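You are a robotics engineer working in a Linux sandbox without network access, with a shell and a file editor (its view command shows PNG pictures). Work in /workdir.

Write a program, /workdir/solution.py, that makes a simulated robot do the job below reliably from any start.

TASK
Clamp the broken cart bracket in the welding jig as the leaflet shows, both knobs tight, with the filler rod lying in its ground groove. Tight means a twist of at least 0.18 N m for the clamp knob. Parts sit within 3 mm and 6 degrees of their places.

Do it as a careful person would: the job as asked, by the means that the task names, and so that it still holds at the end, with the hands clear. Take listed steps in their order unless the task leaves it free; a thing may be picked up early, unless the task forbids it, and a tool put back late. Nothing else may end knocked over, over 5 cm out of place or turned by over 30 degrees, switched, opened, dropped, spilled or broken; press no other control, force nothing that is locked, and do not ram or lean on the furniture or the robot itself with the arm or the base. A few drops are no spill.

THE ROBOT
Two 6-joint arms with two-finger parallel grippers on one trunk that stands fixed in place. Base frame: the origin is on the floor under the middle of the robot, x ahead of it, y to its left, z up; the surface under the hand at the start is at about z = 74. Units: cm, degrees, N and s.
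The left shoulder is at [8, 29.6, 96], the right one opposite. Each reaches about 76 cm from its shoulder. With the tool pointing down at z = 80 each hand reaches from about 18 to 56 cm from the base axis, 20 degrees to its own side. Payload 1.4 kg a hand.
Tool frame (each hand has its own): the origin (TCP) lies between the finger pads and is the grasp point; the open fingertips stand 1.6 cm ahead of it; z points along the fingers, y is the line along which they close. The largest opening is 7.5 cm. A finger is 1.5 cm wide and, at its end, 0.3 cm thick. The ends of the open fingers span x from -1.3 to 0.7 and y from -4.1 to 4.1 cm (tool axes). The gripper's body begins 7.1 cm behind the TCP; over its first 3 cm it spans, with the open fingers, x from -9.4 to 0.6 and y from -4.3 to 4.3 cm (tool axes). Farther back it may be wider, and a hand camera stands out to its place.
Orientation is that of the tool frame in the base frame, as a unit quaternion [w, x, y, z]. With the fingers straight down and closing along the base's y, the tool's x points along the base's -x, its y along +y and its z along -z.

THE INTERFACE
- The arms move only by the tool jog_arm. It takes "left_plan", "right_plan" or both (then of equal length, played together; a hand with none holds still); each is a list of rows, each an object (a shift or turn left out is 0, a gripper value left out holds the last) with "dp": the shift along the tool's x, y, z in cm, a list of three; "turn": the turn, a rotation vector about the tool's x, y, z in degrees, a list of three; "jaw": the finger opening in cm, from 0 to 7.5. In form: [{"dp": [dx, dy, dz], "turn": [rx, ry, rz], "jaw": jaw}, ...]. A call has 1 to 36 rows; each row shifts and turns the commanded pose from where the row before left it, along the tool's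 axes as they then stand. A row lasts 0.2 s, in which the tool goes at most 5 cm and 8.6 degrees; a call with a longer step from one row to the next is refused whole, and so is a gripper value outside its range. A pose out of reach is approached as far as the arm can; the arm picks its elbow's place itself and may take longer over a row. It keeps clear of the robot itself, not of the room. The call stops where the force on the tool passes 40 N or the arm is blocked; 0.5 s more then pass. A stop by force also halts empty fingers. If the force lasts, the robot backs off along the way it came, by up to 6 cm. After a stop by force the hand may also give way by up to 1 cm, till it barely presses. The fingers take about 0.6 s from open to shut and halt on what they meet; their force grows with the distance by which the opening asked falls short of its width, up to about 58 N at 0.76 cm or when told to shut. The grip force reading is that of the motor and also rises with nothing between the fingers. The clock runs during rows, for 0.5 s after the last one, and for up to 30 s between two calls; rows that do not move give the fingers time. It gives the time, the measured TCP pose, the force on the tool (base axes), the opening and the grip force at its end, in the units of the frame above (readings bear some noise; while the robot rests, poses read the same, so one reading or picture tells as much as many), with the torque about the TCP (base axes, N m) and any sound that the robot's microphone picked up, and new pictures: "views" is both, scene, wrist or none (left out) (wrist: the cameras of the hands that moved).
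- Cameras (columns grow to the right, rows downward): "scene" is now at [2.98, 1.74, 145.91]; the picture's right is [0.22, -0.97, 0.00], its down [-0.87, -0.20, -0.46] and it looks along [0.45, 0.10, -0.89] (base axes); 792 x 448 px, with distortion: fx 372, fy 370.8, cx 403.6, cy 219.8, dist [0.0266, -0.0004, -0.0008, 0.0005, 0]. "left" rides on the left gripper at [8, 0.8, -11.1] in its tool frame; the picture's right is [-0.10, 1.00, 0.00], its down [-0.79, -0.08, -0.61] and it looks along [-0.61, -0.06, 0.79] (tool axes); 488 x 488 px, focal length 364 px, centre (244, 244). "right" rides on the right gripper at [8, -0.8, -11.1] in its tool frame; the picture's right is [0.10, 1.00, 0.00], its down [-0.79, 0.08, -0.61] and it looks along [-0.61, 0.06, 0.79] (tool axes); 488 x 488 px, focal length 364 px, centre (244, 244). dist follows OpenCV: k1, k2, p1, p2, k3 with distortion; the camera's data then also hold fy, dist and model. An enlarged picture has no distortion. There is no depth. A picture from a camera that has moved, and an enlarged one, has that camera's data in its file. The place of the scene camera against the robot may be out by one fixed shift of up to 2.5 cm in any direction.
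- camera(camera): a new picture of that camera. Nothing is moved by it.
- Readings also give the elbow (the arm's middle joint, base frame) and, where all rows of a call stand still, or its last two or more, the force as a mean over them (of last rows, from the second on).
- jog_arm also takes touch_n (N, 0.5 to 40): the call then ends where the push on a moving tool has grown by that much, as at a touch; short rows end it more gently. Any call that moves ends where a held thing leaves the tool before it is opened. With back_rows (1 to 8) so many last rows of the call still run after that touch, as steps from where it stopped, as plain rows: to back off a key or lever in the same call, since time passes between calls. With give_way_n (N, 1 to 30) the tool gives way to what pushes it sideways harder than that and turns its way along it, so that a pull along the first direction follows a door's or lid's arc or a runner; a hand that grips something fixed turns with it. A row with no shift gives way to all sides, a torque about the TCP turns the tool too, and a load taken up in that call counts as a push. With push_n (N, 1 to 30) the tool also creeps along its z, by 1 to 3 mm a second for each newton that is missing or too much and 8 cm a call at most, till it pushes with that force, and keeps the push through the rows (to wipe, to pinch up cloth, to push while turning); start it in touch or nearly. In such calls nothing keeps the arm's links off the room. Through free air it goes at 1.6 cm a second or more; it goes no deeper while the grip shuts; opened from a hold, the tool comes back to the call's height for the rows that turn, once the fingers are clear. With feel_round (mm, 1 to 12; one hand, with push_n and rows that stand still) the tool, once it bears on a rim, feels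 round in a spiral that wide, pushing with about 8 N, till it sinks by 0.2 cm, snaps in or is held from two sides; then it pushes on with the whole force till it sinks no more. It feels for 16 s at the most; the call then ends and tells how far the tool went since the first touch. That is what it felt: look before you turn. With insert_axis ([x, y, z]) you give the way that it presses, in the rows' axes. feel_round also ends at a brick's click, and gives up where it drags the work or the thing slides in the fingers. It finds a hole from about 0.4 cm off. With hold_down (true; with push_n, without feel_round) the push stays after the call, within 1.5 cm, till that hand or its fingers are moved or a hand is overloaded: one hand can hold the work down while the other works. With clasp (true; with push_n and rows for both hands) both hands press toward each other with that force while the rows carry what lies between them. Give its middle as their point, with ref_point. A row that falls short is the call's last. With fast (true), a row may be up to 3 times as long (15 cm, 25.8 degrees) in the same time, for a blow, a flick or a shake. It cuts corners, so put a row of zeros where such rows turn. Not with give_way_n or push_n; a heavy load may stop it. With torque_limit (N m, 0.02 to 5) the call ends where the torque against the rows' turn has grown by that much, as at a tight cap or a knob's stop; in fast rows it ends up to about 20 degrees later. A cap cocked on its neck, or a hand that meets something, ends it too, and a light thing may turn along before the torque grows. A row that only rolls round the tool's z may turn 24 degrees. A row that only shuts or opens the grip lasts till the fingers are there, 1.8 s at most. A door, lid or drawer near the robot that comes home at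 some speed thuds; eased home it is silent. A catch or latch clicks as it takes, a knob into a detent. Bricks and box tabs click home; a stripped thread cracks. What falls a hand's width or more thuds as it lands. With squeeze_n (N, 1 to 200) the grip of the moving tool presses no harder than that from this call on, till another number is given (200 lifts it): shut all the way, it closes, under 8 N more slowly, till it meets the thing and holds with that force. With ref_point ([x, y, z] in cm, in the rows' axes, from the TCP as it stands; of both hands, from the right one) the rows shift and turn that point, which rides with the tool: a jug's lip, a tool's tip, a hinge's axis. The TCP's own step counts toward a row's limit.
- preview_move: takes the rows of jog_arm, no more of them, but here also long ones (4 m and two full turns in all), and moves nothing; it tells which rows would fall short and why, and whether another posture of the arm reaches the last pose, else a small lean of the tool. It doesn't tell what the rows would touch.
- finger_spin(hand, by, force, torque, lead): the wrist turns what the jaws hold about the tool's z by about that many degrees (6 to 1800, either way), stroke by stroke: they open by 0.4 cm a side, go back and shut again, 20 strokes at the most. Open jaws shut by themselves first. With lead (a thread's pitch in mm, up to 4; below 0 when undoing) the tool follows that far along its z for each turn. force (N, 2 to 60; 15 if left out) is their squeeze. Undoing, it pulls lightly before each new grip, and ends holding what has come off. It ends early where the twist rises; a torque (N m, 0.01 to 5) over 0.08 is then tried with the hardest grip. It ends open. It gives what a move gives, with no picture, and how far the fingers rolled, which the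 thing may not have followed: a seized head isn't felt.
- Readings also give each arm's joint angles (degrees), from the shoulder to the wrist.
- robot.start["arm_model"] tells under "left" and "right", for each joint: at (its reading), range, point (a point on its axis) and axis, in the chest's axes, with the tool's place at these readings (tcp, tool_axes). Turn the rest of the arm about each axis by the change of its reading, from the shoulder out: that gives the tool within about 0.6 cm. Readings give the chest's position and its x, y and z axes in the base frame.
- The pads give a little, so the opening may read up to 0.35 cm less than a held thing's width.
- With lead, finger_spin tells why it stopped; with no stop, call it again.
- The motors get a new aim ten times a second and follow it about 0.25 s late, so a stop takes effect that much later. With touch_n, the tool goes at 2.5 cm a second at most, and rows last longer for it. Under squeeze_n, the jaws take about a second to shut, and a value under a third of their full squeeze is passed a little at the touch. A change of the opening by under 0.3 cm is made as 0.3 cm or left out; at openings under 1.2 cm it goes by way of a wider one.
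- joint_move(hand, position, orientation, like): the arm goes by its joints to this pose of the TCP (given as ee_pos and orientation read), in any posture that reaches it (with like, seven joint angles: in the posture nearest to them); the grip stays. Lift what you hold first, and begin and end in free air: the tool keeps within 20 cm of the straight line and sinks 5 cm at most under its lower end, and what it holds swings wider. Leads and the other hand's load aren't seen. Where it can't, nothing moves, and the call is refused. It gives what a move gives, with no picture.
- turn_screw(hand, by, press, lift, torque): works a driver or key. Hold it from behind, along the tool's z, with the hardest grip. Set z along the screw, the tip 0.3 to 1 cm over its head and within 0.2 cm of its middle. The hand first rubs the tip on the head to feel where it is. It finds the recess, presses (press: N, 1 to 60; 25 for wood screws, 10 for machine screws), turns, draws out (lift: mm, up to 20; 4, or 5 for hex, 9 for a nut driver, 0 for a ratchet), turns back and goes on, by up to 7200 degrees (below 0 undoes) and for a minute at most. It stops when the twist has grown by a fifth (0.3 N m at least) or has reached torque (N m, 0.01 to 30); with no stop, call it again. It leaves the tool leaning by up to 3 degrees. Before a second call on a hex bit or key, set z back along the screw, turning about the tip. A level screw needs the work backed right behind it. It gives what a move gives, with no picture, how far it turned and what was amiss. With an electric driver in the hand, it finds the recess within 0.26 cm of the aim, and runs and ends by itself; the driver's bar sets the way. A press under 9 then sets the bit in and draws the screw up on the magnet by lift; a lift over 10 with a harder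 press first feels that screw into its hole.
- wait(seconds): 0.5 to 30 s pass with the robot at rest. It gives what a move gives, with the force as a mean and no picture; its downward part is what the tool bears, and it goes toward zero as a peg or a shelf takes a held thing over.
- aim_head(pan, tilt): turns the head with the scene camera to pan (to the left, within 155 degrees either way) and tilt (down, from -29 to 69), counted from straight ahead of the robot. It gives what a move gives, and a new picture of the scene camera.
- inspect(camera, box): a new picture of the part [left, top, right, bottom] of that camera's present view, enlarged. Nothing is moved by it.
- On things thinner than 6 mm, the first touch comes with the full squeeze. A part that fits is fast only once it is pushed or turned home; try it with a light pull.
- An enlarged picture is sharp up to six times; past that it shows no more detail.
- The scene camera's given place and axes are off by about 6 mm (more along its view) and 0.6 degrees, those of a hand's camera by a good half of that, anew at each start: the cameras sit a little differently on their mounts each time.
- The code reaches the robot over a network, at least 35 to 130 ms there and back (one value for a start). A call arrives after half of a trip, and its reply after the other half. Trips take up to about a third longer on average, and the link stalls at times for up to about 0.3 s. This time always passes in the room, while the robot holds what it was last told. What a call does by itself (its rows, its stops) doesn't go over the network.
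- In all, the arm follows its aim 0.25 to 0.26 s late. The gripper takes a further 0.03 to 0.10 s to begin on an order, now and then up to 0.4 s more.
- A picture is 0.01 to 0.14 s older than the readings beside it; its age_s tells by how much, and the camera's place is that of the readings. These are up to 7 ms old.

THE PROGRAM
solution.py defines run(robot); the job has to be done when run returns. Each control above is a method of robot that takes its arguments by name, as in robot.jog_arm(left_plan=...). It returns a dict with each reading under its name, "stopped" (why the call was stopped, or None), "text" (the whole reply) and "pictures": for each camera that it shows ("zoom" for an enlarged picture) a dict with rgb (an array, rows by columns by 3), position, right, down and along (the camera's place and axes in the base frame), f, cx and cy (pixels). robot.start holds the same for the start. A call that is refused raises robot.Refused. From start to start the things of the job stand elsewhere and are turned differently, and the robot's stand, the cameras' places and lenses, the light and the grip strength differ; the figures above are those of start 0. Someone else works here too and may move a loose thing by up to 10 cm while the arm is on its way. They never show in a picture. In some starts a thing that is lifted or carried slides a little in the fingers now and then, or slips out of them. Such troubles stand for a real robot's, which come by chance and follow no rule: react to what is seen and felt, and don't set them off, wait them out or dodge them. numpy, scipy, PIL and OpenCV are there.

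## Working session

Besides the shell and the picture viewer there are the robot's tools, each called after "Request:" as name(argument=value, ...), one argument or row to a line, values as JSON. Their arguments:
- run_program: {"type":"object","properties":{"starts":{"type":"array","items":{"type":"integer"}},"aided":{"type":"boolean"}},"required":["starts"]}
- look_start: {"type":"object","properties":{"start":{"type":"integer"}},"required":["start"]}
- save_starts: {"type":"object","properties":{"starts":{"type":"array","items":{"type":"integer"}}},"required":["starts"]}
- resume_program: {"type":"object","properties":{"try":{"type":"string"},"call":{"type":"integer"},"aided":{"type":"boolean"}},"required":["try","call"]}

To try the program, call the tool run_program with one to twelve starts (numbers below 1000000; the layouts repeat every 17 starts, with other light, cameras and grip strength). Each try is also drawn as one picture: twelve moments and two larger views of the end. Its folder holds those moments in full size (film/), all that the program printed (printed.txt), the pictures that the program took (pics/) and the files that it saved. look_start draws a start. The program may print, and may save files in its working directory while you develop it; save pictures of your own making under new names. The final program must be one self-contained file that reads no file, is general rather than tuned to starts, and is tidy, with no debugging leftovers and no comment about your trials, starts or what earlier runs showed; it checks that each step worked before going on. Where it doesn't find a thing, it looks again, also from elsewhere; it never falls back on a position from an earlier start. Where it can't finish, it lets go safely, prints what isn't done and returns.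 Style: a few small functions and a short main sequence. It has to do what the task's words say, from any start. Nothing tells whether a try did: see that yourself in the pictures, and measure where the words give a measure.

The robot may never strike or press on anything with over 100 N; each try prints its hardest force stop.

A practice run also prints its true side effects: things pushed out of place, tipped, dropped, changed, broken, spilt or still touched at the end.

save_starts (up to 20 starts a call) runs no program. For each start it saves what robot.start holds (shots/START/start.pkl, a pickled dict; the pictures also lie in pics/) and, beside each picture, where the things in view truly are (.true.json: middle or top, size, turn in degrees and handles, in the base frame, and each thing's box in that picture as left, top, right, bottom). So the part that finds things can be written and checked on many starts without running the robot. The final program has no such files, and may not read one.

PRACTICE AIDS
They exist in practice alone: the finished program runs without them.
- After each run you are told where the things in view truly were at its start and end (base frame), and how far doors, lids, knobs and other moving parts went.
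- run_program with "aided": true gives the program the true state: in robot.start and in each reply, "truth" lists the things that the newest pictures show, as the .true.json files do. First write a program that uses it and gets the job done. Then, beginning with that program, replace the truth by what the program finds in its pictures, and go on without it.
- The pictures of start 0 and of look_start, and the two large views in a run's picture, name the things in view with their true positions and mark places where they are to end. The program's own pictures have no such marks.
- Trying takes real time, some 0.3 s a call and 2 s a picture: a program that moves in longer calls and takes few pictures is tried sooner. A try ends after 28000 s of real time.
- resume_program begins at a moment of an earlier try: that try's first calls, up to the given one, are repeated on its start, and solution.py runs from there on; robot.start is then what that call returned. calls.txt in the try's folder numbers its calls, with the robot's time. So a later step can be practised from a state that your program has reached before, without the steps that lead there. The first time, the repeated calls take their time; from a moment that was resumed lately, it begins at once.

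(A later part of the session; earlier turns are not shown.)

```bash
cd /workdir && cat src/a_* src/b_* src/c_*
```

```text
"""Sets up the broken cart bracket in the welding jig, in the order that the leaflet shows.

Lengths are in cm and angles in degrees. A pose is a 4 x 4 matrix; a motion is six numbers, a
rotation vector and a shift. Everything is measured by fitting edge models of the parts to pictures.
"""
import collections
import functools
import itertools

import cv2
import numpy as np
from scipy import ndimage
from scipy.spatial import ConvexHull
from scipy.spatial.transform import Rotation

TABLE = 74.0
SIDE = {"left": 1.0, "right": -1.0}
X, Y, UP = np.eye(3)
DOWN = np.diag([-1.0, 1.0, -1.0])


class Trouble(Exception):
    """A step that did not work."""


# ---------------------------------------------------------------- poses

def rot(vector):
    return cv2.Rodrigues(np.radians(np.asarray(vector, float)))[0]


def rotvec(R):
    return Rotation.from_matrix(R).as_rotvec(degrees=True)


def pose(place=(0, 0, 0), R=None):
    T = np.eye(4)
    T[:3, 3] = place
    if R is not None:
        T[:3, :3] = R
    return T


def flat(x=0.0, y=0.0, z=0.0, yaw=0.0):
    return pose((x, y, z), rot(yaw * UP))


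def inv(T):
    return pose(-T[:3, :3].T @ T[:3, 3], T[:3, :3].T)


def apply(T, points):
    return points @ T[:3, :3].T + T[:3, 3]


def about(place, vector):
    """A turn about an axis through a place; also for many at once."""
    R = Rotation.from_rotvec(vector, degrees=True).as_matrix()
    T = np.zeros((*R.shape[:-2], 4, 4)) + np.eye(4)
    T[..., :3, :3], T[..., :3, 3] = R, place - (R @ place[..., None])[..., 0]
    return T


def moved(T, motion):
    return pose(T[:3, 3] + motion[3:], rot(motion[:3]) @ T[:3, :3])


def motion_between(A, B):
    return np.r_[rotvec(B[:3, :3] @ A[:3, :3].T), B[:3, 3] - A[:3, 3]]


def raised(T, height):
    return pose(height * UP) @ T


def heading(T):
    return bearing(T[:, 0])


def bearing(vector):
    return np.degrees(np.arctan2(vector[1], vector[0]))


def righting(direction):
    """The smallest turn that brings a direction upward."""
    return unit(np.cross(direction, UP) + 1e-7 * X) * np.degrees(np.arccos(np.clip(unit(direction)[2], -1, 1)))


def norm(vectors):
    return np.linalg.norm(vectors, axis=-1)


def unit(vectors):
    return vectors / np.maximum(norm(vectors), 1e-9)[..., None]


def spread(turn, shift):
    """The covariance of a motion with these standard deviations."""
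    return np.diag(np.r_[np.ones(3) * turn, np.ones(3) * shift] ** 2)


def tool(place, yaw=0.0, tilt=0.0, lean=0.0):
    """A tool pose: pointing down, leant sideways, tilted away from its camera, then turned."""
    return pose(place, rot([0, 0, yaw]) @ rot([0, -tilt, 0]) @ rot([lean, 0, 0]) @ DOWN)


def tool_numbers(T):
    """The place, yaw, tilt and lean of a tool pose."""
    angles = Rotation.from_matrix(T[:3, :3] @ DOWN).as_euler("ZYX", degrees=True)
    return np.r_[T[:3, 3], angles * [1, -1, 1]]
# ---------------------------------------------------------------- shapes

def circle(radius, x=0.0, y=0.0, angles=np.arange(0, 360, 15.0)):
    return np.c_[x + radius * np.cos(np.radians(angles)), y + radius * np.sin(np.radians(angles))]


def oblong(x0, x1, y0, y1, corner=0.0):
    middles = [(x1 - corner, y1 - corner), (x0 + corner, y1 - corner),
               (x0 + corner, y0 + corner), (x1 - corner, y0 + corner)]
    arc = np.linspace(0, 90, 5 if corner else 1)
    return np.vstack([circle(corner, x, y, arc + 90 * i) for i, (x, y) in enumerate(middles)])


def level(outline, z):
    return np.c_[outline, np.full(len(outline), z)]


class Shape:
    """Points along the edges of a thing, and the convex solids that it is made of.

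    A row of `edges` holds a place, the edge's direction, the normals of its two faces, whether it
    is a sharp crease, and the length that it stands for. A solid is its corners and its planes.
    """

    def __init__(self, edges=np.zeros((0, 14)), solids=()):
        self.edges, self.solids = edges, list(solids)

    def __add__(self, other):
        return Shape(np.vstack([self.edges, other.edges]), self.solids + other.solids)

    def at(self, T):
        edges = self.edges.copy()
        edges[:, :12] = (edges[:, :12].reshape(-1, 3) @ T[:3, :3].T).reshape(-1, 12)
        edges[:, :3] += T[:3, 3]
        back = inv(T)
        return Shape(edges, [(apply(T, corners), planes @ back) for corners, planes in self.solids])

    def corners(self):
        return np.vstack([corners for corners, _ in self.solids])

    def middle(self):
        return (self.corners().min(0) + self.corners().max(0)) / 2

    def hides(self, points, eye, margin):
        """Which points lie behind the shape, grown by the margin, as seen from the eye."""
        hidden = np.zeros(len(points), bool)
        sight = unit(points - eye)
        for corners, planes in self.solids:
            middle = corners.mean(0)
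            miss = (middle - eye) @ (middle - eye) - (sight @ (middle - eye)) ** 2
            near = np.flatnonzero(~hidden & (miss < (norm(corners - middle).max() + 0.3) ** 2))
            outside = points[near] @ planes[:, :3].T + planes[:, 3] - margin
            rate = (eye - points[near]) @ planes[:, :3].T + 1e-9
            crossing = -outside / rate
            hidden[near] = np.where(rate < 0, crossing, 0).max(1) < np.where(rate > 0, crossing, 1).min(1)
        return hidden


def edge(a, b, face, other_face, crease=True, spacing=0.15):
    length = norm(b - a)
    count = int(length / spacing) + 1
    places = a + np.outer((np.arange(count) + 0.5) / count, b - a)
    return np.c_[places, np.tile(np.r_[unit(b - a), face, other_face, crease, length / count], (count, 1))]


def skin(*rings, foot=True):
    """The edges of a surface through closed rings, from the lowest to the highest."""
    bands = [unit(np.cross(np.roll(a, -1, 0) - a, b - a)) for a, b in zip(rings, rings[1:])]
    count = len(rings[0])
    faces = [np.tile(-UP, (count, 1)), *bands, np.tile(UP, (count, 1))]
    rows = []
    for (k, ring), i in itertools.product(enumerate(rings), range(count)):
        face, above, beside = faces[k][i], faces[k + 1][i], faces[k][i - 1]
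        if k or foot:
            rows.append(edge(ring[i], ring[(i + 1) % count], face, above, face @ above < 0.8))
        if k:
            rows.append(edge(rings[k - 1][i], ring[i], face, beside, face @ beside < 0.7))
    return Shape(np.vstack(rows))


def solid(*rings):
    corners = np.vstack(rings)
    return Shape(solids=[(corners, np.unique(ConvexHull(corners).equations.round(4), axis=0))])


def convex(*rings, foot=True):
    return skin(*rings, foot=foot) + solid(*rings)


def prism(outline, bottom, top, foot=True):
    return convex(level(outline, bottom), level(outline, top), foot=foot)


def rim(outline, z):
    """The edge of a hole in a level face."""
    ring = level(outline, z)
    return Shape(np.vstack([edge(a, b, UP, UP) for a, b in zip(ring, np.roll(ring, -1, 0))]))
# ---------------------------------------------------------------- the jig and its parts

PLATE, BOSS = 1.65, 2.34                      # heights of the jig's plate and of its bosses
PIN_X, PIN_Y = -1.15, 8.6
STUD_X, DOWEL_X, POST_Y = 2.07, 4.7, 4.245
STUD_TOP, DOWEL_TOP = 6.23, 5.95


def post(radius, tip_radius, taper, x, y, bottom, top):
    return convex(level(circle(radius, x, y), bottom), level(circle(radius, x, y), top - taper),
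                  level(circle(tip_radius, x, y), top), foot=False)


def jig_shape():
    shape = prism(oblong(-6.7, 6.7, -13.62, 13.62, 0.6), 0, PLATE) + rim(oblong(-4.3, 1.95, -1.7, 1.7), PLATE)
    for s in (1, -1):
        shape += prism(circle(1.525, PIN_X, s * PIN_Y), PLATE, BOSS, foot=False)
        shape += rim(circle(0.66, PIN_X, s * PIN_Y), BOSS)
        shape += post(0.39, 0.3, 0.1, STUD_X, s * POST_Y, PLATE, STUD_TOP)
        shape += post(0.3, 0.15, 0.25, DOWEL_X, s * POST_Y, PLATE, DOWEL_TOP)
    return shape


def half_shape(head):
    """Half of the bracket: a head around the origin, and a bevelled shank along -y."""
    def rings(outline):
        return [level(np.vstack([outline, [-1.47, -length], [1.47, -length]]), z)
                for length, z in ((8.55, 0), (8.55, 1.585), (8.13, 2))]

    return (skin(*rings(head)) + rim(circle(0.66), 2) + solid(level(head, 0), level(head, 2))
            + solid(*rings([[1.47, 0], [-1.47, 0]])))


def knob_shape():
    angles = np.arange(0, 360, 9.0)
    star = circle(1, angles=angles) * (1.637 + 0.193 * np.cos(np.radians(5 * angles)))[:, None]
    shape = skin(level(star, 1.15), level(star, 2.07), level(0.872 * star, 2.3)) + prism(circle(0.88), 0, 1.15)
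    for k in range(5):
        lobe = np.vstack([star[np.arange(8 * k - 4, 8 * k + 5)], [0, 0]])
        shape += solid(level(lobe, 1.15), level(lobe, 2.07), level(0.872 * lobe, 2.3))
    return shape


def rest_shape():
    shape = prism(oblong(-3.4, 3.4, -1.5, 1.5), 0, 0.3)
    for x in (-2.22, 2.22):
        shape += prism(oblong(x - 0.4, x + 0.4, -1.5, 1.5), 0.3, 1.4, foot=False)
        for y in (-0.5, 0.5):
            shape += prism(oblong(x - 0.4, x + 0.4, y - 0.15, y + 0.15), 1.4, 1.7, foot=False)
    return shape


def finger_shape(s):
    rings = [level(oblong(-0.706 - 0.728 * (1.644 - z), front, *sorted([s * 0.03, s * (0.03 + thick)])), z)
             for z, front, thick in ((-5, 0.6, 2.35), (-1.127, 0.614, 0.714), (1.644, 0.554, 0.265))]
    shape = skin(*rings, foot=False) + solid(*rings[:2]) + solid(*rings[1:])
    shape.edges[:, 12] = 0
    return shape


SQUARE = oblong(-2.41, 2.41, -2.03, 2.42, 0.43)
SHAPES = {
    "jig": jig_shape(),
    "block": prism(oblong(-3, 3, -1.6, 1.6), 0, 2),
    "pin": convex(*[level(circle(r), z) for r, z in ((0.45, 0), (0.6, 0.15), (0.6, 5.25), (0.45, 5.4))]),
    "heel": prism(oblong(-0.79, 0.79, -6, 6, 0.2), 0, 2.8)
            + rim(circle(0.36, 0, POST_Y), 2.8) + rim(circle(0.36, 0, -POST_Y), 2.8),
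    "round": half_shape(circle(2.25, angles=np.linspace(-49.2, 229.2, 32))),
    "square": half_shape(np.vstack([[1.47, -2.03], SQUARE[15:], SQUARE[:15], [-1.47, -2.03]])),
    "strap": prism(oblong(-4.24, 3.52, -1.08, 1.08, 0.385), 0, 1)
             + rim(circle(0.47), 1) + rim(circle(0.37, DOWEL_X - STUD_X), 1),
    "knob": knob_shape(),
    "rod": prism(circle(0.25), -3.5, 3.5).at(pose((0, 0, 0.25), rot([0, 90, 0]))),
    "pin block": prism(oblong(-2, 2, -4.2, 4.2), 0, 2.3),
    "rod rest": rest_shape(),
}
PERIOD = {"block": 180, "pin": 15, "heel": 180, "knob": 72, "rod": 180, "pin block": 180, "rod rest": 180}
COLOUR = {"block": "copper", "heel": "blue", "strap": "red"}
HOLDERS = {"pin block": ("pin", [flat(0, 2.2, 0.5), flat(0, -2.2, 0.5)]), "rod rest": ("rod", [flat(z=1.4)])}
# Where the fingers take a part, the line along which they close, and a price. Dear grips only move it about.
DEAR = 2
SHANK_GRIPS = [((0, -5, 1.15), X, 1.3), ((0, -7.4, 1.15), X, 1.8), ((0, -2.5, 1), UP, DEAR)]
GRIPS = {
    "block": [((0, 0, 1.85), Y, 0), ((0, 0, 1.85), X, 1.5), ((0, 0, 1), X, DEAR),
              ((-1.5, 0, 1), Y, DEAR), ((-1.5, 0, 1), UP, DEAR)],
    "pin": [((0, 0, 3.95), axis, 0) for axis in level(circle(1)[:12], 0)]
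           + [((0, 0, z), Y, DEAR + abs(z - 2.7) / 2) for z in (0.3, 1.2, 1.9, 2.7, 5.1)],
    "heel": [((0, y, 1.95), X, abs(y) / 3) for y in (0, -2, 2, -4.5, 4.5)] + [((0, y, 1.4), UP, DEAR) for y in (-4, 0, 4)],
    "round": [((0, 0, 1.15), rot(yaw * UP) @ X, abs(yaw) / 30) for yaw in (0, -15, 15, -30, 30)] + SHANK_GRIPS,
    "square": [((0, -0.8, 1.15), X, 0), ((0, 1, 1.15), X, 0.7)] + SHANK_GRIPS,
    "strap": [((x, 0, 0.95), Y, abs(x) / 3) for x in (0, -1.8, 1.5, -3.2, 2.6)] + [((-2.5, 0, 0.5), UP, DEAR)],
    "knob": [((0, 0, 1.75), rot(yaw * UP) @ X, 0) for yaw in range(0, 180, 36)] + [((0, 0, 1.65), Y, DEAR)]
            + [(rot(yaw * UP) @ (0, short, 2.1), rot(yaw * UP) @ X, DEAR + 4 * short)
               for yaw in range(0, 360, 18) for short in (0, 0.35, 0.7)],
    "rod": [((x, 0, 0.25), Y, DEAR * (x != 0) + abs(x) / 5) for x in (0, -1.2, 1.2, -2.6, 2.6, -3.1, 3.1)],
}
# The directions in a part that may point upward when it has fallen over.
FALLEN = {"block": [Y, -X], "pin": [X], "heel": [X, Y], "strap": [Y, -X], "knob": [-UP, X, 0.874 * X + 0.486 * UP],
          "round": [-UP, Y, 0.1 * Y + X, 0.1 * Y - X], "square": [-UP, Y, 0.13 * Y + X, 0.13 * Y - X]}
# The leaflet's steps: a part, its pose in the jig, and the height at which it first meets the jig.
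STEPS = [
    ("block", flat(-1.17, 0, 0.34), PLATE),
    ("pin", flat(PIN_X, -PIN_Y, 0.4), BOSS),
    ("pin", flat(PIN_X, PIN_Y, 0.4), BOSS),
    ("heel", flat(DOWEL_X, 0, PLATE), DOWEL_TOP),
    ("round", flat(PIN_X, PIN_Y, BOSS), 5.8),
    ("square", flat(PIN_X, -PIN_Y, BOSS, 180), 5.8),
    ("strap", flat(STUD_X, POST_Y, 4.42), STUD_TOP),
    ("strap", flat(STUD_X, -POST_Y, 4.42), STUD_TOP),
    ("knob", flat(STUD_X, POST_Y, 5.45), STUD_TOP),
    ("knob", flat(STUD_X, -POST_Y, 5.45), STUD_TOP),
    ("rod", flat(PIN_X, 0, 4), 4.34),
]
# How far from its place the hand stops lowering a part.
RELEASE = {"block": (0, 0, 0.35), "knob": (0, 0, 0.65), "rod": (0.05, 0, 0.42)}
STROKE, PITCH = 72, 0.125    # a knob's turn from lobe to lobe, and its thread
FINGERS = {s: finger_shape(s) for s in (1, -1)}
PALM = (solid(level(oblong(-5.6, 0.6, -4.3, 4.3), -5), level(oblong(-9.4, 0.6, -4.3, 4.3), -7.1),
              level(oblong(-9.4, 0.6, -5, 5), -12))
        + solid(level(circle(3.6, -4.4), -12), level(circle(3.6, -4.4), -20)))
CAMERA_BOX = solid(*[level(oblong(x0, x1, -2.4, 2.4), z) for x0, x1, z in ((0.6, 9, -14.5), (0.6, 10.6, -12.7), (7, 9.1, -10.3))])


def fingers(opening):
    return FINGERS[1].at(pose((0, opening / 2, 0))) + FINGERS[-1].at(pose((0, -opening / 2, 0)))


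def rests(kind, fallen=True):
    """The poses in which a thing lies on the ground around the origin: upright, or also fallen over."""
    for up in [UP] + FALLEN.get(kind, []) * int(fallen):
        T = pose(R=rot(righting(up)))
        shape = SHAPES[kind].at(T)
        yield pose(-np.r_[shape.middle()[:2], shape.corners()[:, 2].min()]) @ T


def levelled(kind, T):
    """A thing's pose turned about its middle to the nearest way in which it can lie."""
    up = max((T[:3, :3] @ rest[2, :3] for rest in rests(kind)), key=lambda up: up[2])
    return about(apply(T, SHAPES[kind].middle()), righting(up)) @ T
```

```bash
cd /workdir && cat src/d_* src/e_* src/f_*
```

```text
# ---------------------------------------------------------------- pictures

BORDER = 150


class View:
    """A picture, the pose of its camera, how far that may be off, and what is known to stand in the way."""

    def __init__(self, picture, camera=None, slack=0.4):
        self.image = cv2.GaussianBlur(picture["rgb"].astype(np.float32), (0, 0), 0.7)
        self.gain = 150 / max(float(np.percentile(self.image, 95)), 30)
        self.image *= self.gain
        self.size = np.array(self.image.shape[1::-1])
        self.focal, self.centre = picture["f"], np.array([picture["cx"], picture["cy"]]) - 0.5
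        self.camera = camera_pose(picture) if camera is None else camera
        self.slack, self.screen, self.maps = slack, Shape(), []

    def pixels(self, points):
        ahead = apply(inv(self.camera), points)
        return self.centre + self.focal * ahead[..., :2] / np.maximum(ahead[..., 2:], 1e-3)

    def ground(self, pixel, z):
        """The point at height z that a pixel shows."""
        ray = self.camera[:3, :3] @ np.r_[(pixel - self.centre) / self.focal, 1]
        return self.camera[:3, 3] + ray * (z - self.camera[2, 3]) / ray[2]

    def colours(self, pixels):
        pixels = pixels.astype(np.float32)
        return cv2.remap(self.image, pixels[..., 0], pixels[..., 1], cv2.INTER_LINEAR, borderMode=cv2.BORDER_REPLICATE)

    def inside(self, pixels, border=3):
        return ((pixels > border) & (pixels < self.size - 1 - border)).all(-1)

    def scale(self, point):
        """Pixels to the cm at this point."""
        return self.focal / norm(point - self.camera[:3, 3])

    def visible(self, shape, others=Shape()):
        """The rows of the shape's edges that show in the picture."""
        edges, eye = shape.edges, self.camera[:3, 3]
        sight = eye - edges[:, :3]
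        first, second = (sight * edges[:, 6:9]).sum(1) > 0, (sight * edges[:, 9:12]).sum(1) > 0
        edges = edges[((first ^ second) | (first & (edges[:, 12] > 0))) & self.inside(self.pixels(edges[:, :3]))]
        for screen, margin in ((shape, -0.03), (others, -0.03), (self.screen, 0.1)):
            edges = edges[~screen.hides(edges[:, :3], eye, margin)]
        return edges

    def trace(self, edges, T=np.eye(4)):
        """The places, pixels, picture normals and weights of edge rows at pose T."""
        points = apply(T, edges[:, :3])
        pixels = self.pixels(points)
        along = 100 * (self.pixels(points + 0.01 * edges[:, 3:6] @ T[:3, :3].T) - pixels)
        return points, pixels, unit(along) @ [[0, 1], [-1, 0]], np.minimum(norm(along) * edges[:, 13] / 3, 1)

    def find_edges(self, pixels, normals, reach):
        """How many pixels along each normal the picture's edge lies, and how clear it is (0 to 1)."""
        steps = np.arange(-int(reach) - 3, int(reach) + 4)
        lines = pixels[:, None] + steps[:, None] * normals[:, None]
        sideways = (normals @ [[0, -1], [1, 0]])[:, None]
        profile = sum(self.colours(lines + s * sideways) for s in (-1.5, 0, 1.5)) / 3
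        slope = norm(profile[:, 2:] - profile[:, :-2]) / np.sqrt(3)
        before, here, after = slope[:, :-2], slope[:, 1:-1], slope[:, 2:]
        peaks = np.where((here >= before) & (here > after), here, 0)
        best = np.arange(len(pixels)), (peaks * np.exp(-1.4 * (steps[2:-2] / reach) ** 2)).argmax(1)
        between = (after - before)[best] / np.maximum(2 * (2 * here - before - after)[best], 1e-3)
        return steps[2:-2][best[1]] + np.clip(between, -0.5, 0.5), peaks[best] ** 2 / (peaks[best] ** 2 + 64)

    def edge_maps(self):
        """How much each pixel looks like an edge, for eight directions, with a border around the picture."""
        if not self.maps:
            image = cv2.GaussianBlur(self.image, (0, 0), 0.8)
            dx, dy = cv2.Sobel(image, -1, 1, 0) / 4, cv2.Sobel(image, -1, 0, 1) / 4
            slopes = [norm(dx * c + dy * s) for c, s in circle(1, angles=np.arange(8) * 22.5).astype(np.float32)]
            clear = [np.maximum(slopes[k] - slopes[k - 4], 0) ** 2 for k in range(8)]
            self.maps = [np.pad(cv2.GaussianBlur(m / (m + 150), (0, 0), 1.5), BORDER, constant_values=0.1) for m in clear]
        return self.maps

    def best_shift(self, edges, reach):
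        """The shift in pixels that lays the most of these edge rows on edges of the picture, and its score."""
        _, pixels, normals, weights = self.trace(edges[::1 + len(edges) // 250])
        maps, reach = self.edge_maps(), min(reach, BORDER)
        directions = np.round(np.arctan2(normals[:, 1], normals[:, 0]) * 8 / np.pi).astype(int) % 8
        corners, total = pixels.round().astype(int) + BORDER - reach, np.zeros((2 * reach + 1,) * 2, np.float32)
        for (u, v), direction, weight in zip(corners.tolist(), directions.tolist(), weights.tolist()):
            total += weight * maps[direction][v:v + 2 * reach + 1, u:u + 2 * reach + 1]
        _, score, _, place = cv2.minMaxLoc(total)
        return np.array(place) - reach, score / (weights.sum() + 1)


def camera_pose(picture):
    axes = np.array([picture["right"], picture["down"], picture["along"]]).T
    return pose(picture["position"], Rotation.from_matrix(axes).as_matrix())


def fit(shape, expected, views, covariance, reach=0.4, others=Shape(), start=None):
    """Lay the shape's edges on those of the pictures, near a pose that is known with that covariance.

    Gives the pose, the share of the edges that agree, and the information that the pictures hold.
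    """
    T, prior = expected if start is None else start, np.linalg.inv(covariance)
    for step, narrowing in enumerate((1, 1, 0.7, 0.5, 0.35, 0.25, 0.15, 0.1, 0.1)):
        if step in (0, 3):
            seen = [Shape(view.visible(shape.at(T), others)).at(inv(T)).edges for view in views]
        information, pull, agreeing, total = np.zeros((6, 6)), prior @ motion_between(T, expected), 0, 5
        for view, edges in zip(views, seen):
            if len(edges):
                points, pixels, normals, weights = view.trace(edges, T)
                span = max(2.5, reach * narrowing * view.scale(points.mean(0)))
                offsets, clear = view.find_edges(pixels, normals, span)
                rates = 100 * ((view.pixels(points[:, None] + 0.01 * np.eye(3)) - pixels[:, None]) * normals[:, None]).sum(2)
                slopes = np.c_[np.radians(np.cross(points - T[:3, 3], rates)), rates]
                trust = weights * clear / (1 + (2 * offsets / span) ** 2) ** 2
                information += slopes.T @ (slopes * trust[:, None])
                pull += slopes.T @ (trust * offsets)
                agreeing, total = agreeing + weights @ (clear * (abs(offsets) < 1.5)), total + weights.sum()
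        T = moved(T, np.linalg.solve(information + prior, pull))
    return T, agreeing / total, information


def sweep(shape, expected, view, covariance, distance, turns=(0,), others=Shape()):
    """Like fit, for a shape that may be that far off across the picture, and turned in it."""
    place, sight = expected[:3, 3], unit(expected[:3, 3] - view.camera[:3, 3])
    depth, starts = apply(inv(view.camera), place)[2], [expected]
    for turn in turns:
        T = moved(expected, np.r_[turn * sight, 0, 0, 0])
        edges = view.visible(shape.at(T), others)
        if len(edges):
            shift, _ = view.best_shift(edges, int(distance * view.scale(place)))
            starts.append(pose(view.camera[:3, :2] @ shift * depth / view.focal) @ T)
    fits = [fit(shape, expected, [view], covariance, 0.3 + distance / 10, others, T) for T in starts]
    return max(fits, key=lambda result: result[1])


def fuse(shape, expected, views, covariance, distance, others=Shape()):
    """Like sweep for several pictures, whose cameras may each be a little off. Gives the pose and its score."""
    T, opinions = expected, {}
    for view in views + views:
        if view in opinions:
            seen, score, information = fit(shape, T, [view], spread(2, 0.2), 0.25, others)
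        else:
            seen, score, information = sweep(shape, T, view, covariance, distance, others=others)
        sight = np.r_[0, 0, 0, seen[:3, 3] - view.camera[:3, 3]] / 200
        doubt = np.linalg.inv(information / 6 + 1e-3 * np.eye(6)) + spread(0.3, view.slack) + np.outer(sight, sight)
        opinions[view] = seen, np.linalg.inv(doubt), score
        weighed = [(expected, np.linalg.inv(covariance), 0), *opinions.values()]
        pull = sum(weight @ motion_between(T, seen) for seen, weight, _ in weighed)
        T = moved(T, np.linalg.solve(sum(weight for _, weight, _ in weighed), pull))
    return T, np.mean([score for _, _, score in opinions.values()])


def search(shape, period, view, place, reach):
    """The likeliest poses, at any heading, of a shape that lies within reach of a place on the table."""
    middle, scale = shape.middle(), view.scale(np.r_[place, TABLE])
    step = np.degrees(5 / (scale * norm(shape.corners() - middle)[..., None].max()))
    pixel = view.pixels(np.r_[place, TABLE])
    found = []
    for yaw in np.linspace(0, period, int(period / step) + 1, endpoint=False):
        def showing_at(pixel):
            return flat(*view.ground(pixel, TABLE + middle[2]), yaw) @ pose(-middle)

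        edges = view.visible(shape.at(showing_at(pixel)))
        if len(edges) > 10:
            shift, score = view.best_shift(edges, int(reach * scale))
            found.append((score, showing_at(pixel + shift)))
    return sorted(found, key=lambda item: -item[0])


def enlarge(robot, camera, whole, point, width):
    """A new picture of what lies within this width around a point, out of a camera's whole view."""
    size = whole.size * np.clip(width * whole.scale(point) / whole.size[1], 1 / 6, 1)
    corner = np.clip(whole.pixels(point) - size / 2, 0, whole.size - size)
    box = [int(round(n)) for n in (*corner, *(corner + size))]
    return robot.inspect(camera=camera, box=box)["pictures"]["zoom"]
# ---------------------------------------------------------------- the table as the head sees it

CELL = 0.25
CORNER = np.array([0.0, -66.0])
CELLS = np.stack(np.mgrid[CORNER[0]:92:CELL, CORNER[1]:66:CELL], -1)
NEAR = norm(abs(CELLS) - (6, 30)) < 80    # the cells that an arm may get to
TINTS = {"wood": (0, 0), "red": (0.62, -0.2), "copper": (0.32, -0.28), "blue": (-0.57, 0.68),
         "grey": (-0.16, 0.31), "green": (-0.85, -0.3)}
ON_TABLE = spread([0.01, 0.01, 4], [0.5, 0.5, 0.02])


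def cells_under(points):
    mask = np.zeros(CELLS.shape[:2], np.uint8)
    hull = cv2.convexHull(((points[:, 1::-1] - CORNER[::-1]) * 16 / CELL).round().astype(np.int32))
    return cv2.fillConvexPoly(mask, hull, 1, shift=4) > 0


def height_map(shape):
    heights = np.full(CELLS.shape[:2], TABLE)
    for corners, _ in shape.solids:
        cells = cells_under(corners)
        heights[cells] = np.maximum(heights[cells], corners[:, 2].max())
    return heights


def grown(mask, distance):
    return cv2.distanceTransform((~mask).astype(np.uint8), cv2.DIST_L2, 3) * CELL <= distance


class Overview:
    """Pictures of the whole table, and the colour of each of its cells."""

    def __init__(self, views):
        self.views, self.eye = views, views[0].camera[:3, 3]
        points = np.dstack([CELLS, np.full(CELLS.shape[:2], TABLE)])
        rgb = np.zeros(points.shape, np.float32)
        for view in views:
            pixels = view.pixels(points)
            rgb = np.where(view.inside(pixels, 1)[..., None], view.colours(pixels) / view.gain, rgb)
        self.colours = logs = np.log(cv2.GaussianBlur(rgb, (0, 0), 0.6) + 4)
        tint = logs[..., ::2] - logs[..., 1:2]
        middle = (abs(CELLS - (44, 0)) < (14, 40)).all(-1)
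        tint -= np.median(tint[middle], 0)
        nearest = norm(tint[..., None, :] - np.array(list(TINTS.values()))).argmin(-1)
        self.masks = {name: nearest == k for k, name in enumerate(TINTS)}
        plain = ((norm(cv2.GaussianBlur(tint, (0, 0), 1)) < 0.13)
                 & (ndimage.gaussian_gradient_magnitude(logs[..., 1], 2) < 0.035))
        patches, _ = ndimage.label(~grown(~plain, 0.3))
        bright = logs[..., 1] > np.median(logs[middle, 1]) - 0.25
        table = np.bincount(patches[bright], minlength=patches.max() + 1) * CELL ** 2 > 60
        self.bare = grown(table[patches] & (patches > 0), 0.8)

    def covered_by(self, shape):
        """The cells that the shape hides from the head."""
        def cast(points):
            return self.eye + (points - self.eye) * (TABLE - self.eye[2]) / (points[:, 2:] - self.eye[2])

        return np.any([cells_under(cast(corners)) for corners, _ in shape.solids], axis=0)

    def changed(self, colours):
        return norm(self.colours - colours) > 0.25

    def view_of(self, point):
        return min(self.views, key=lambda view: abs(view.pixels(point) / view.size - 0.5).max())

    def spots(self, mask, size, bare=0.35):
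        """The middles of the patches of a mask that are about this wide, with that share of bare table around."""
        def share(cells, width):
            return cv2.GaussianBlur(cells.astype(np.float32), (0, 0), width / CELL, borderType=cv2.BORDER_REPLICATE)

        density = share(mask, size / 2) - share(mask, 2 * size)
        peaks = (density == ndimage.maximum_filter(density, int(2 * size / CELL))) & (density > 0.1)
        return CELLS[peaks & (share(self.bare, 2 * size) >= bare) & NEAR]

    def find(self, kind, shape, taken):
        """The pose of a thing that stands upright on the table outside the taken cells, or None."""
        colour = ~self.bare if kind in HOLDERS else self.masks[COLOUR.get(kind, "grey")]
        best = (0.55, None)
        for spot in self.spots(colour & ~grown(taken, 0.4), 2):
            view = self.view_of(np.r_[spot, TABLE])
            for _, T in search(shape, PERIOD.get(kind, 360), view, spot, 3.2)[:2]:
                T, score, _ = fit(shape, T, self.views, ON_TABLE)
                cells = self.covered_by(shape.at(T))
                if score > best[0] and taken[cells].mean() < 0.3 and colour[cells].mean() > 0.4:
                    best = (score, T)
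        DBG('   found', kind, best[0], None if best[1] is None else (best[1][:2, 3], round(heading(best[1]))))
        return best[1]

    def clutter(self, known):
        """A safe height for every cell, for what stands there besides the known things."""
        unknown = ~self.bare & ~grown(known, 1.3)
        unknown = grown(~grown(~unknown, 0.6), 0.8)
        wide = grown(~grown(~unknown, 7), 10) & unknown
        heights = TABLE + np.where(wide, 40.0, np.where(unknown, 6.0, 0.0))
        front = (self.bare[:, abs(CELLS[0, :, 1]) < 30].mean(1) > 0.3).argmax() + int(1.5 / CELL)
        heights[:front] = TABLE + 40 * wide[front + int(4 / CELL)] * (abs(CELLS[0, :, 1]) > 40)
        return heights
# ---------------------------------------------------------------- the arms

UPPER_ARM, FOREARM = 26.4, 25.22
ERROR_SPREAD = np.r_[1.5, 1.2, 1.2, 4, 1.5, 1.5, 0.15, 0.25, 0.3, 0.3, 0.5, 0.5, 0.1, 2, 2, 1, 0.1, 0.1, 0.1]


def posture(side, T):
    """For tool poses: the joints' places and axes, and how many cm (or 5 degrees) are left to a limit."""
    x, z = T[..., :3, 0], T[..., :3, 2]
    base = np.broadcast_to([6.0, 30.0 * side, 96.0], x.shape)
    hand = T[..., :3, 3] - 16.63 * z - 4.4 * x
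    out = unit((hand - base) * [1, 1, 0])
    across = np.cross(UP, out)
    link = unit(z - across * (z * across).sum(-1, keepdims=True))
    swivel = np.cross(across, link)
    shoulder, wrist = base + 2 * out, hand - 7.4 * link
    span, line = norm(wrist - shoulder)[..., None], unit(wrist - shoulder)
    along = np.minimum((UPPER_ARM ** 2 - FOREARM ** 2 + span ** 2) / (2 * span), UPPER_ARM)
    elbow = shoulder + along * line + np.sqrt(np.maximum(UPPER_ARM ** 2 - along ** 2, 0)) * np.cross(line, across)

    def angle(a, b, axis):
        return np.degrees(np.arctan2((np.cross(a, b) * axis).sum(-1), (a * b).sum(-1)))

    spare = np.min([UPPER_ARM + FOREARM - span[..., 0],
                    (88 - abs(angle(wrist - elbow, link, across) - 13.76)) / 5,
                    (88 - abs(angle(link, z, swivel))) / 5,
                    (118 - abs(angle(swivel, x, z))) / 5], axis=0)
    places = np.stack([base, shoulder, elbow, wrist, hand, hand], -2)
    return places, np.stack([0 * x + UP, across, across, across, swivel, z], -2), spare


class Arm:
    """One arm. Its readings are off by errors that it learns from pictures; `pose` is the corrected one."""

    def __init__(self, robot, name):
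        self.robot, self.name, self.side = robot, name, SIDE[name]
        self.base = np.array([6.0, 30.0 * self.side, 96.0])
        self.home = tool((22, 32 * self.side, 107), -25 * self.side, 36)
        self.mount = camera_pose({"position": [8.05, 0.78 * self.side, -11.05],
                                  "right": [-0.0975 * self.side, 0.9952, 0],
                                  "down": [-0.787, -0.0771 * self.side, -0.612],
                                  "along": [-0.609, -0.0597 * self.side, 0.7908]})
        self.lens = robot.camera(camera=name)["pictures"][name]
        self.errors, self.sightings = np.zeros(len(ERROR_SPREAD)), []
        self.note(robot.start)
        self.aim, self.load = self.read, None

    def note(self, reply):
        w, x, y, z = reply[self.name + "_orientation"]
        self.read = pose(reply[self.name + "_ee_pos"], Rotation.from_quat([x, y, z, w]).as_matrix())
        self.opening = reply[self.name + "_width"]
        self.force = np.array(reply[self.name + "_wrist_force"])
        self.moment = np.array(reply[self.name + "_moment"])
        return reply

    @property
    def pose(self):
        return self.truly(self.read)

    def truly(self, read, change=0):
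        """The true poses for read ones.

        The errors are an offset of each joint, the sag of the middle joints, a turn and a shift of
        the base, and a shift of the tool.
        """
        offsets, sag, base_turn, base_shift, shift = np.split(self.errors + change, [6, 10, 13, 16])
        places, axes, _ = posture(self.side, read)
        loads = (np.cross((read @ (-3, 0, -9, 1))[..., None, :3] - places, -UP) * axes).sum(-1) / 10
        turns, T = (offsets + np.r_[0, sag, 0] * loads)[..., None] * axes, read @ pose(shift)
        for k in reversed(range(6)):
            T = about(places[..., k, :], turns[..., k, :]) @ T
        return pose(base_shift) @ about(self.base, base_turn) @ T

    def reading_for(self, target):
        read = target
        for _ in range(3):
            read = read @ np.linalg.inv(self.truly(read)) @ target
        return read

    def spare(self, targets):
        """How much reach is left at these true poses."""
        return posture(self.side, self.reading_for(targets))[2]

    def eased(self, read, spare):
        """A read pose shifted or tipped in the arm's plane till it has that much reach left, as far as this helps."""
        while True:
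            out = unit((read[:3, 3] - self.base) * (1, 1, 0))
            tips = about(read[:3, 3], np.outer((-0.3, 0.3), np.cross(UP, out)))
            choices = np.array([np.eye(4), pose(-0.2 * out), pose(0.2 * out), *tips]) @ read
            spares = posture(self.side, choices)[2]
            if spares[0] > min(spare, spares.max() - 0.02):
                return read
            read = choices[spares.argmax()]

    def learn(self, seen, known, information):
        """Take into account that a thing at a known pose showed at another."""
        weight = np.linalg.inv(np.linalg.inv(information / 10 + 0.01 * np.eye(6)) + spread(0.15, 0.08))
        self.sightings.append((self.read, inv(self.pose) @ seen, known, weight))
        for _ in range(3):
            curvature, pull = np.diag(ERROR_SPREAD ** -2), -self.errors / ERROR_SPREAD ** 2
            for read, relative, known, weight in self.sightings:
                shown = self.truly(read) @ relative
                slopes = np.array([motion_between(shown, self.truly(read, change) @ relative) / 0.01
                                   for change in 0.01 * np.eye(len(ERROR_SPREAD))])
                curvature = curvature + slopes @ weight @ slopes.T
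                pull = pull + slopes @ weight @ motion_between(shown, known)
            self.errors = self.errors + np.linalg.solve(curvature, pull)

    def look(self, point=None, width=None):
        """A picture from the hand: the whole of it, or a part this wide around a point."""
        camera = self.pose @ self.mount
        if point is None:
            picture = self.robot.camera(camera=self.name)["pictures"][self.name]
        else:
            picture = enlarge(self.robot, self.name, View(self.lens, camera), point, width)
        view = View(picture, camera, 0.12)
        view.screen = (fingers(self.opening) + PALM).at(self.pose)
        return view

    def viewpoint(self, point, yaw, tilt, distance):
        """The tool pose from which the hand's camera sees a point clear of the fingers."""
        T = tool((0, 0, 0), yaw, tilt)
        return pose(point - apply(T @ self.mount, distance * unit(UP - Y / 4))) @ T

    def reaches(self, aims):
        """Whether the arm can go through these read poses."""
        rows = rows_through([self.read, *aims[:-1:1 + len(aims) // 30], aims[-1]])
        return "short" not in self.robot.preview_move(**{self.name + "_plan": rows})["text"]

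    def follow(self, aims, rest=1, jaw=None, **options):
        """Lead the arm's aim through these read poses, a row each, and let it rest: longer where it is stretched."""
        rest += 10 * (len(aims) > 0 and posture(self.side, aims[-1])[2] < 1.2)
        aims = [self.aim, *aims] + [(aims or [self.aim])[-1]] * rest
        rows = rows_through(aims)
        if jaw is not None:
            rows[0]["jaw"] = float(np.clip(jaw, 0, 7.5))
        for first in range(0, len(rows), 36):
            reply = self.note(self.robot.jog_arm(**{self.name + "_plan": rows[first:first + 36]}, **options))
            if self.load and ("left the tool" in (reply["stopped"] or "") or self.opening < 0.2):
                DBG('   DROP', self.load.kind, self.opening, tool_numbers(self.pose))
                self.load.pose, self.load, self.aim = self.pose @ self.load.hold, None, self.read
                raise Trouble("a part slipped out of the fingers")
            if reply["stopped"] or "out of reach" in reply["text"]:
                DBG('   short', [l for l in reply["text"].split(chr(10)) if 'row' in l], motion_between(self.read, aims[-1]))
                self.aim = self.read
                return False
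        self.aim = aims[-1]
        return True

    def way(self, targets, spare=0.5):
        """The aims that lead through these true poses, bent where the arm would have too little reach left."""
        ends = [self.read] + [self.reading_for(T) for T in targets]
        aims = [self.read] + [self.eased(aim, spare) for A, B in zip(ends, ends[1:]) for aim in path_between(A, B)]
        return [aim for A, B in zip(aims, aims[1:]) for aim in path_between(A, B, 1.45)]

    def move(self, *targets, spare=0.5, **options):
        self.aim = self.read
        return self.follow(self.way(targets, spare), **options)

    def nudge(self, target, origin=None, pace=0.3, **options):
        """Move the aim by as much as lies between two true poses; the first is the hand's if left out."""
        start = self.read if origin is None else self.reading_for(origin)
        end = moved(self.aim, motion_between(start, self.reading_for(target)))
        return self.follow(path_between(self.aim, end, pace), **options)

    def grip(self, opening, **options):
        self.load = None
        self.follow([], jaw=opening, **options)


def rows_through(poses):
    steps = [inv(A) @ B for A, B in zip(poses, poses[1:])]
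    return [{"dp": step[:3, 3].tolist(), "turn": rotvec(step[:3, :3]).tolist()} for step in steps]


def path_between(A, B, pace=1.0):
    """Tool poses from A to B that keep a held thing level, a row apart."""
    a, b = tool_numbers(A), tool_numbers(B)
    count = int(max(norm((b - a)[:3]) / 3.2, norm((b - a)[3:]) / 5.5) / pace) + 1
    shares = np.linspace(0, 1, count + 1)[1:]
    shares -= np.sin(2 * np.pi * shares) / 20
    return [tool(n[:3], *n[3:]) for n in a + shares[:, None] * (b - a)]
```

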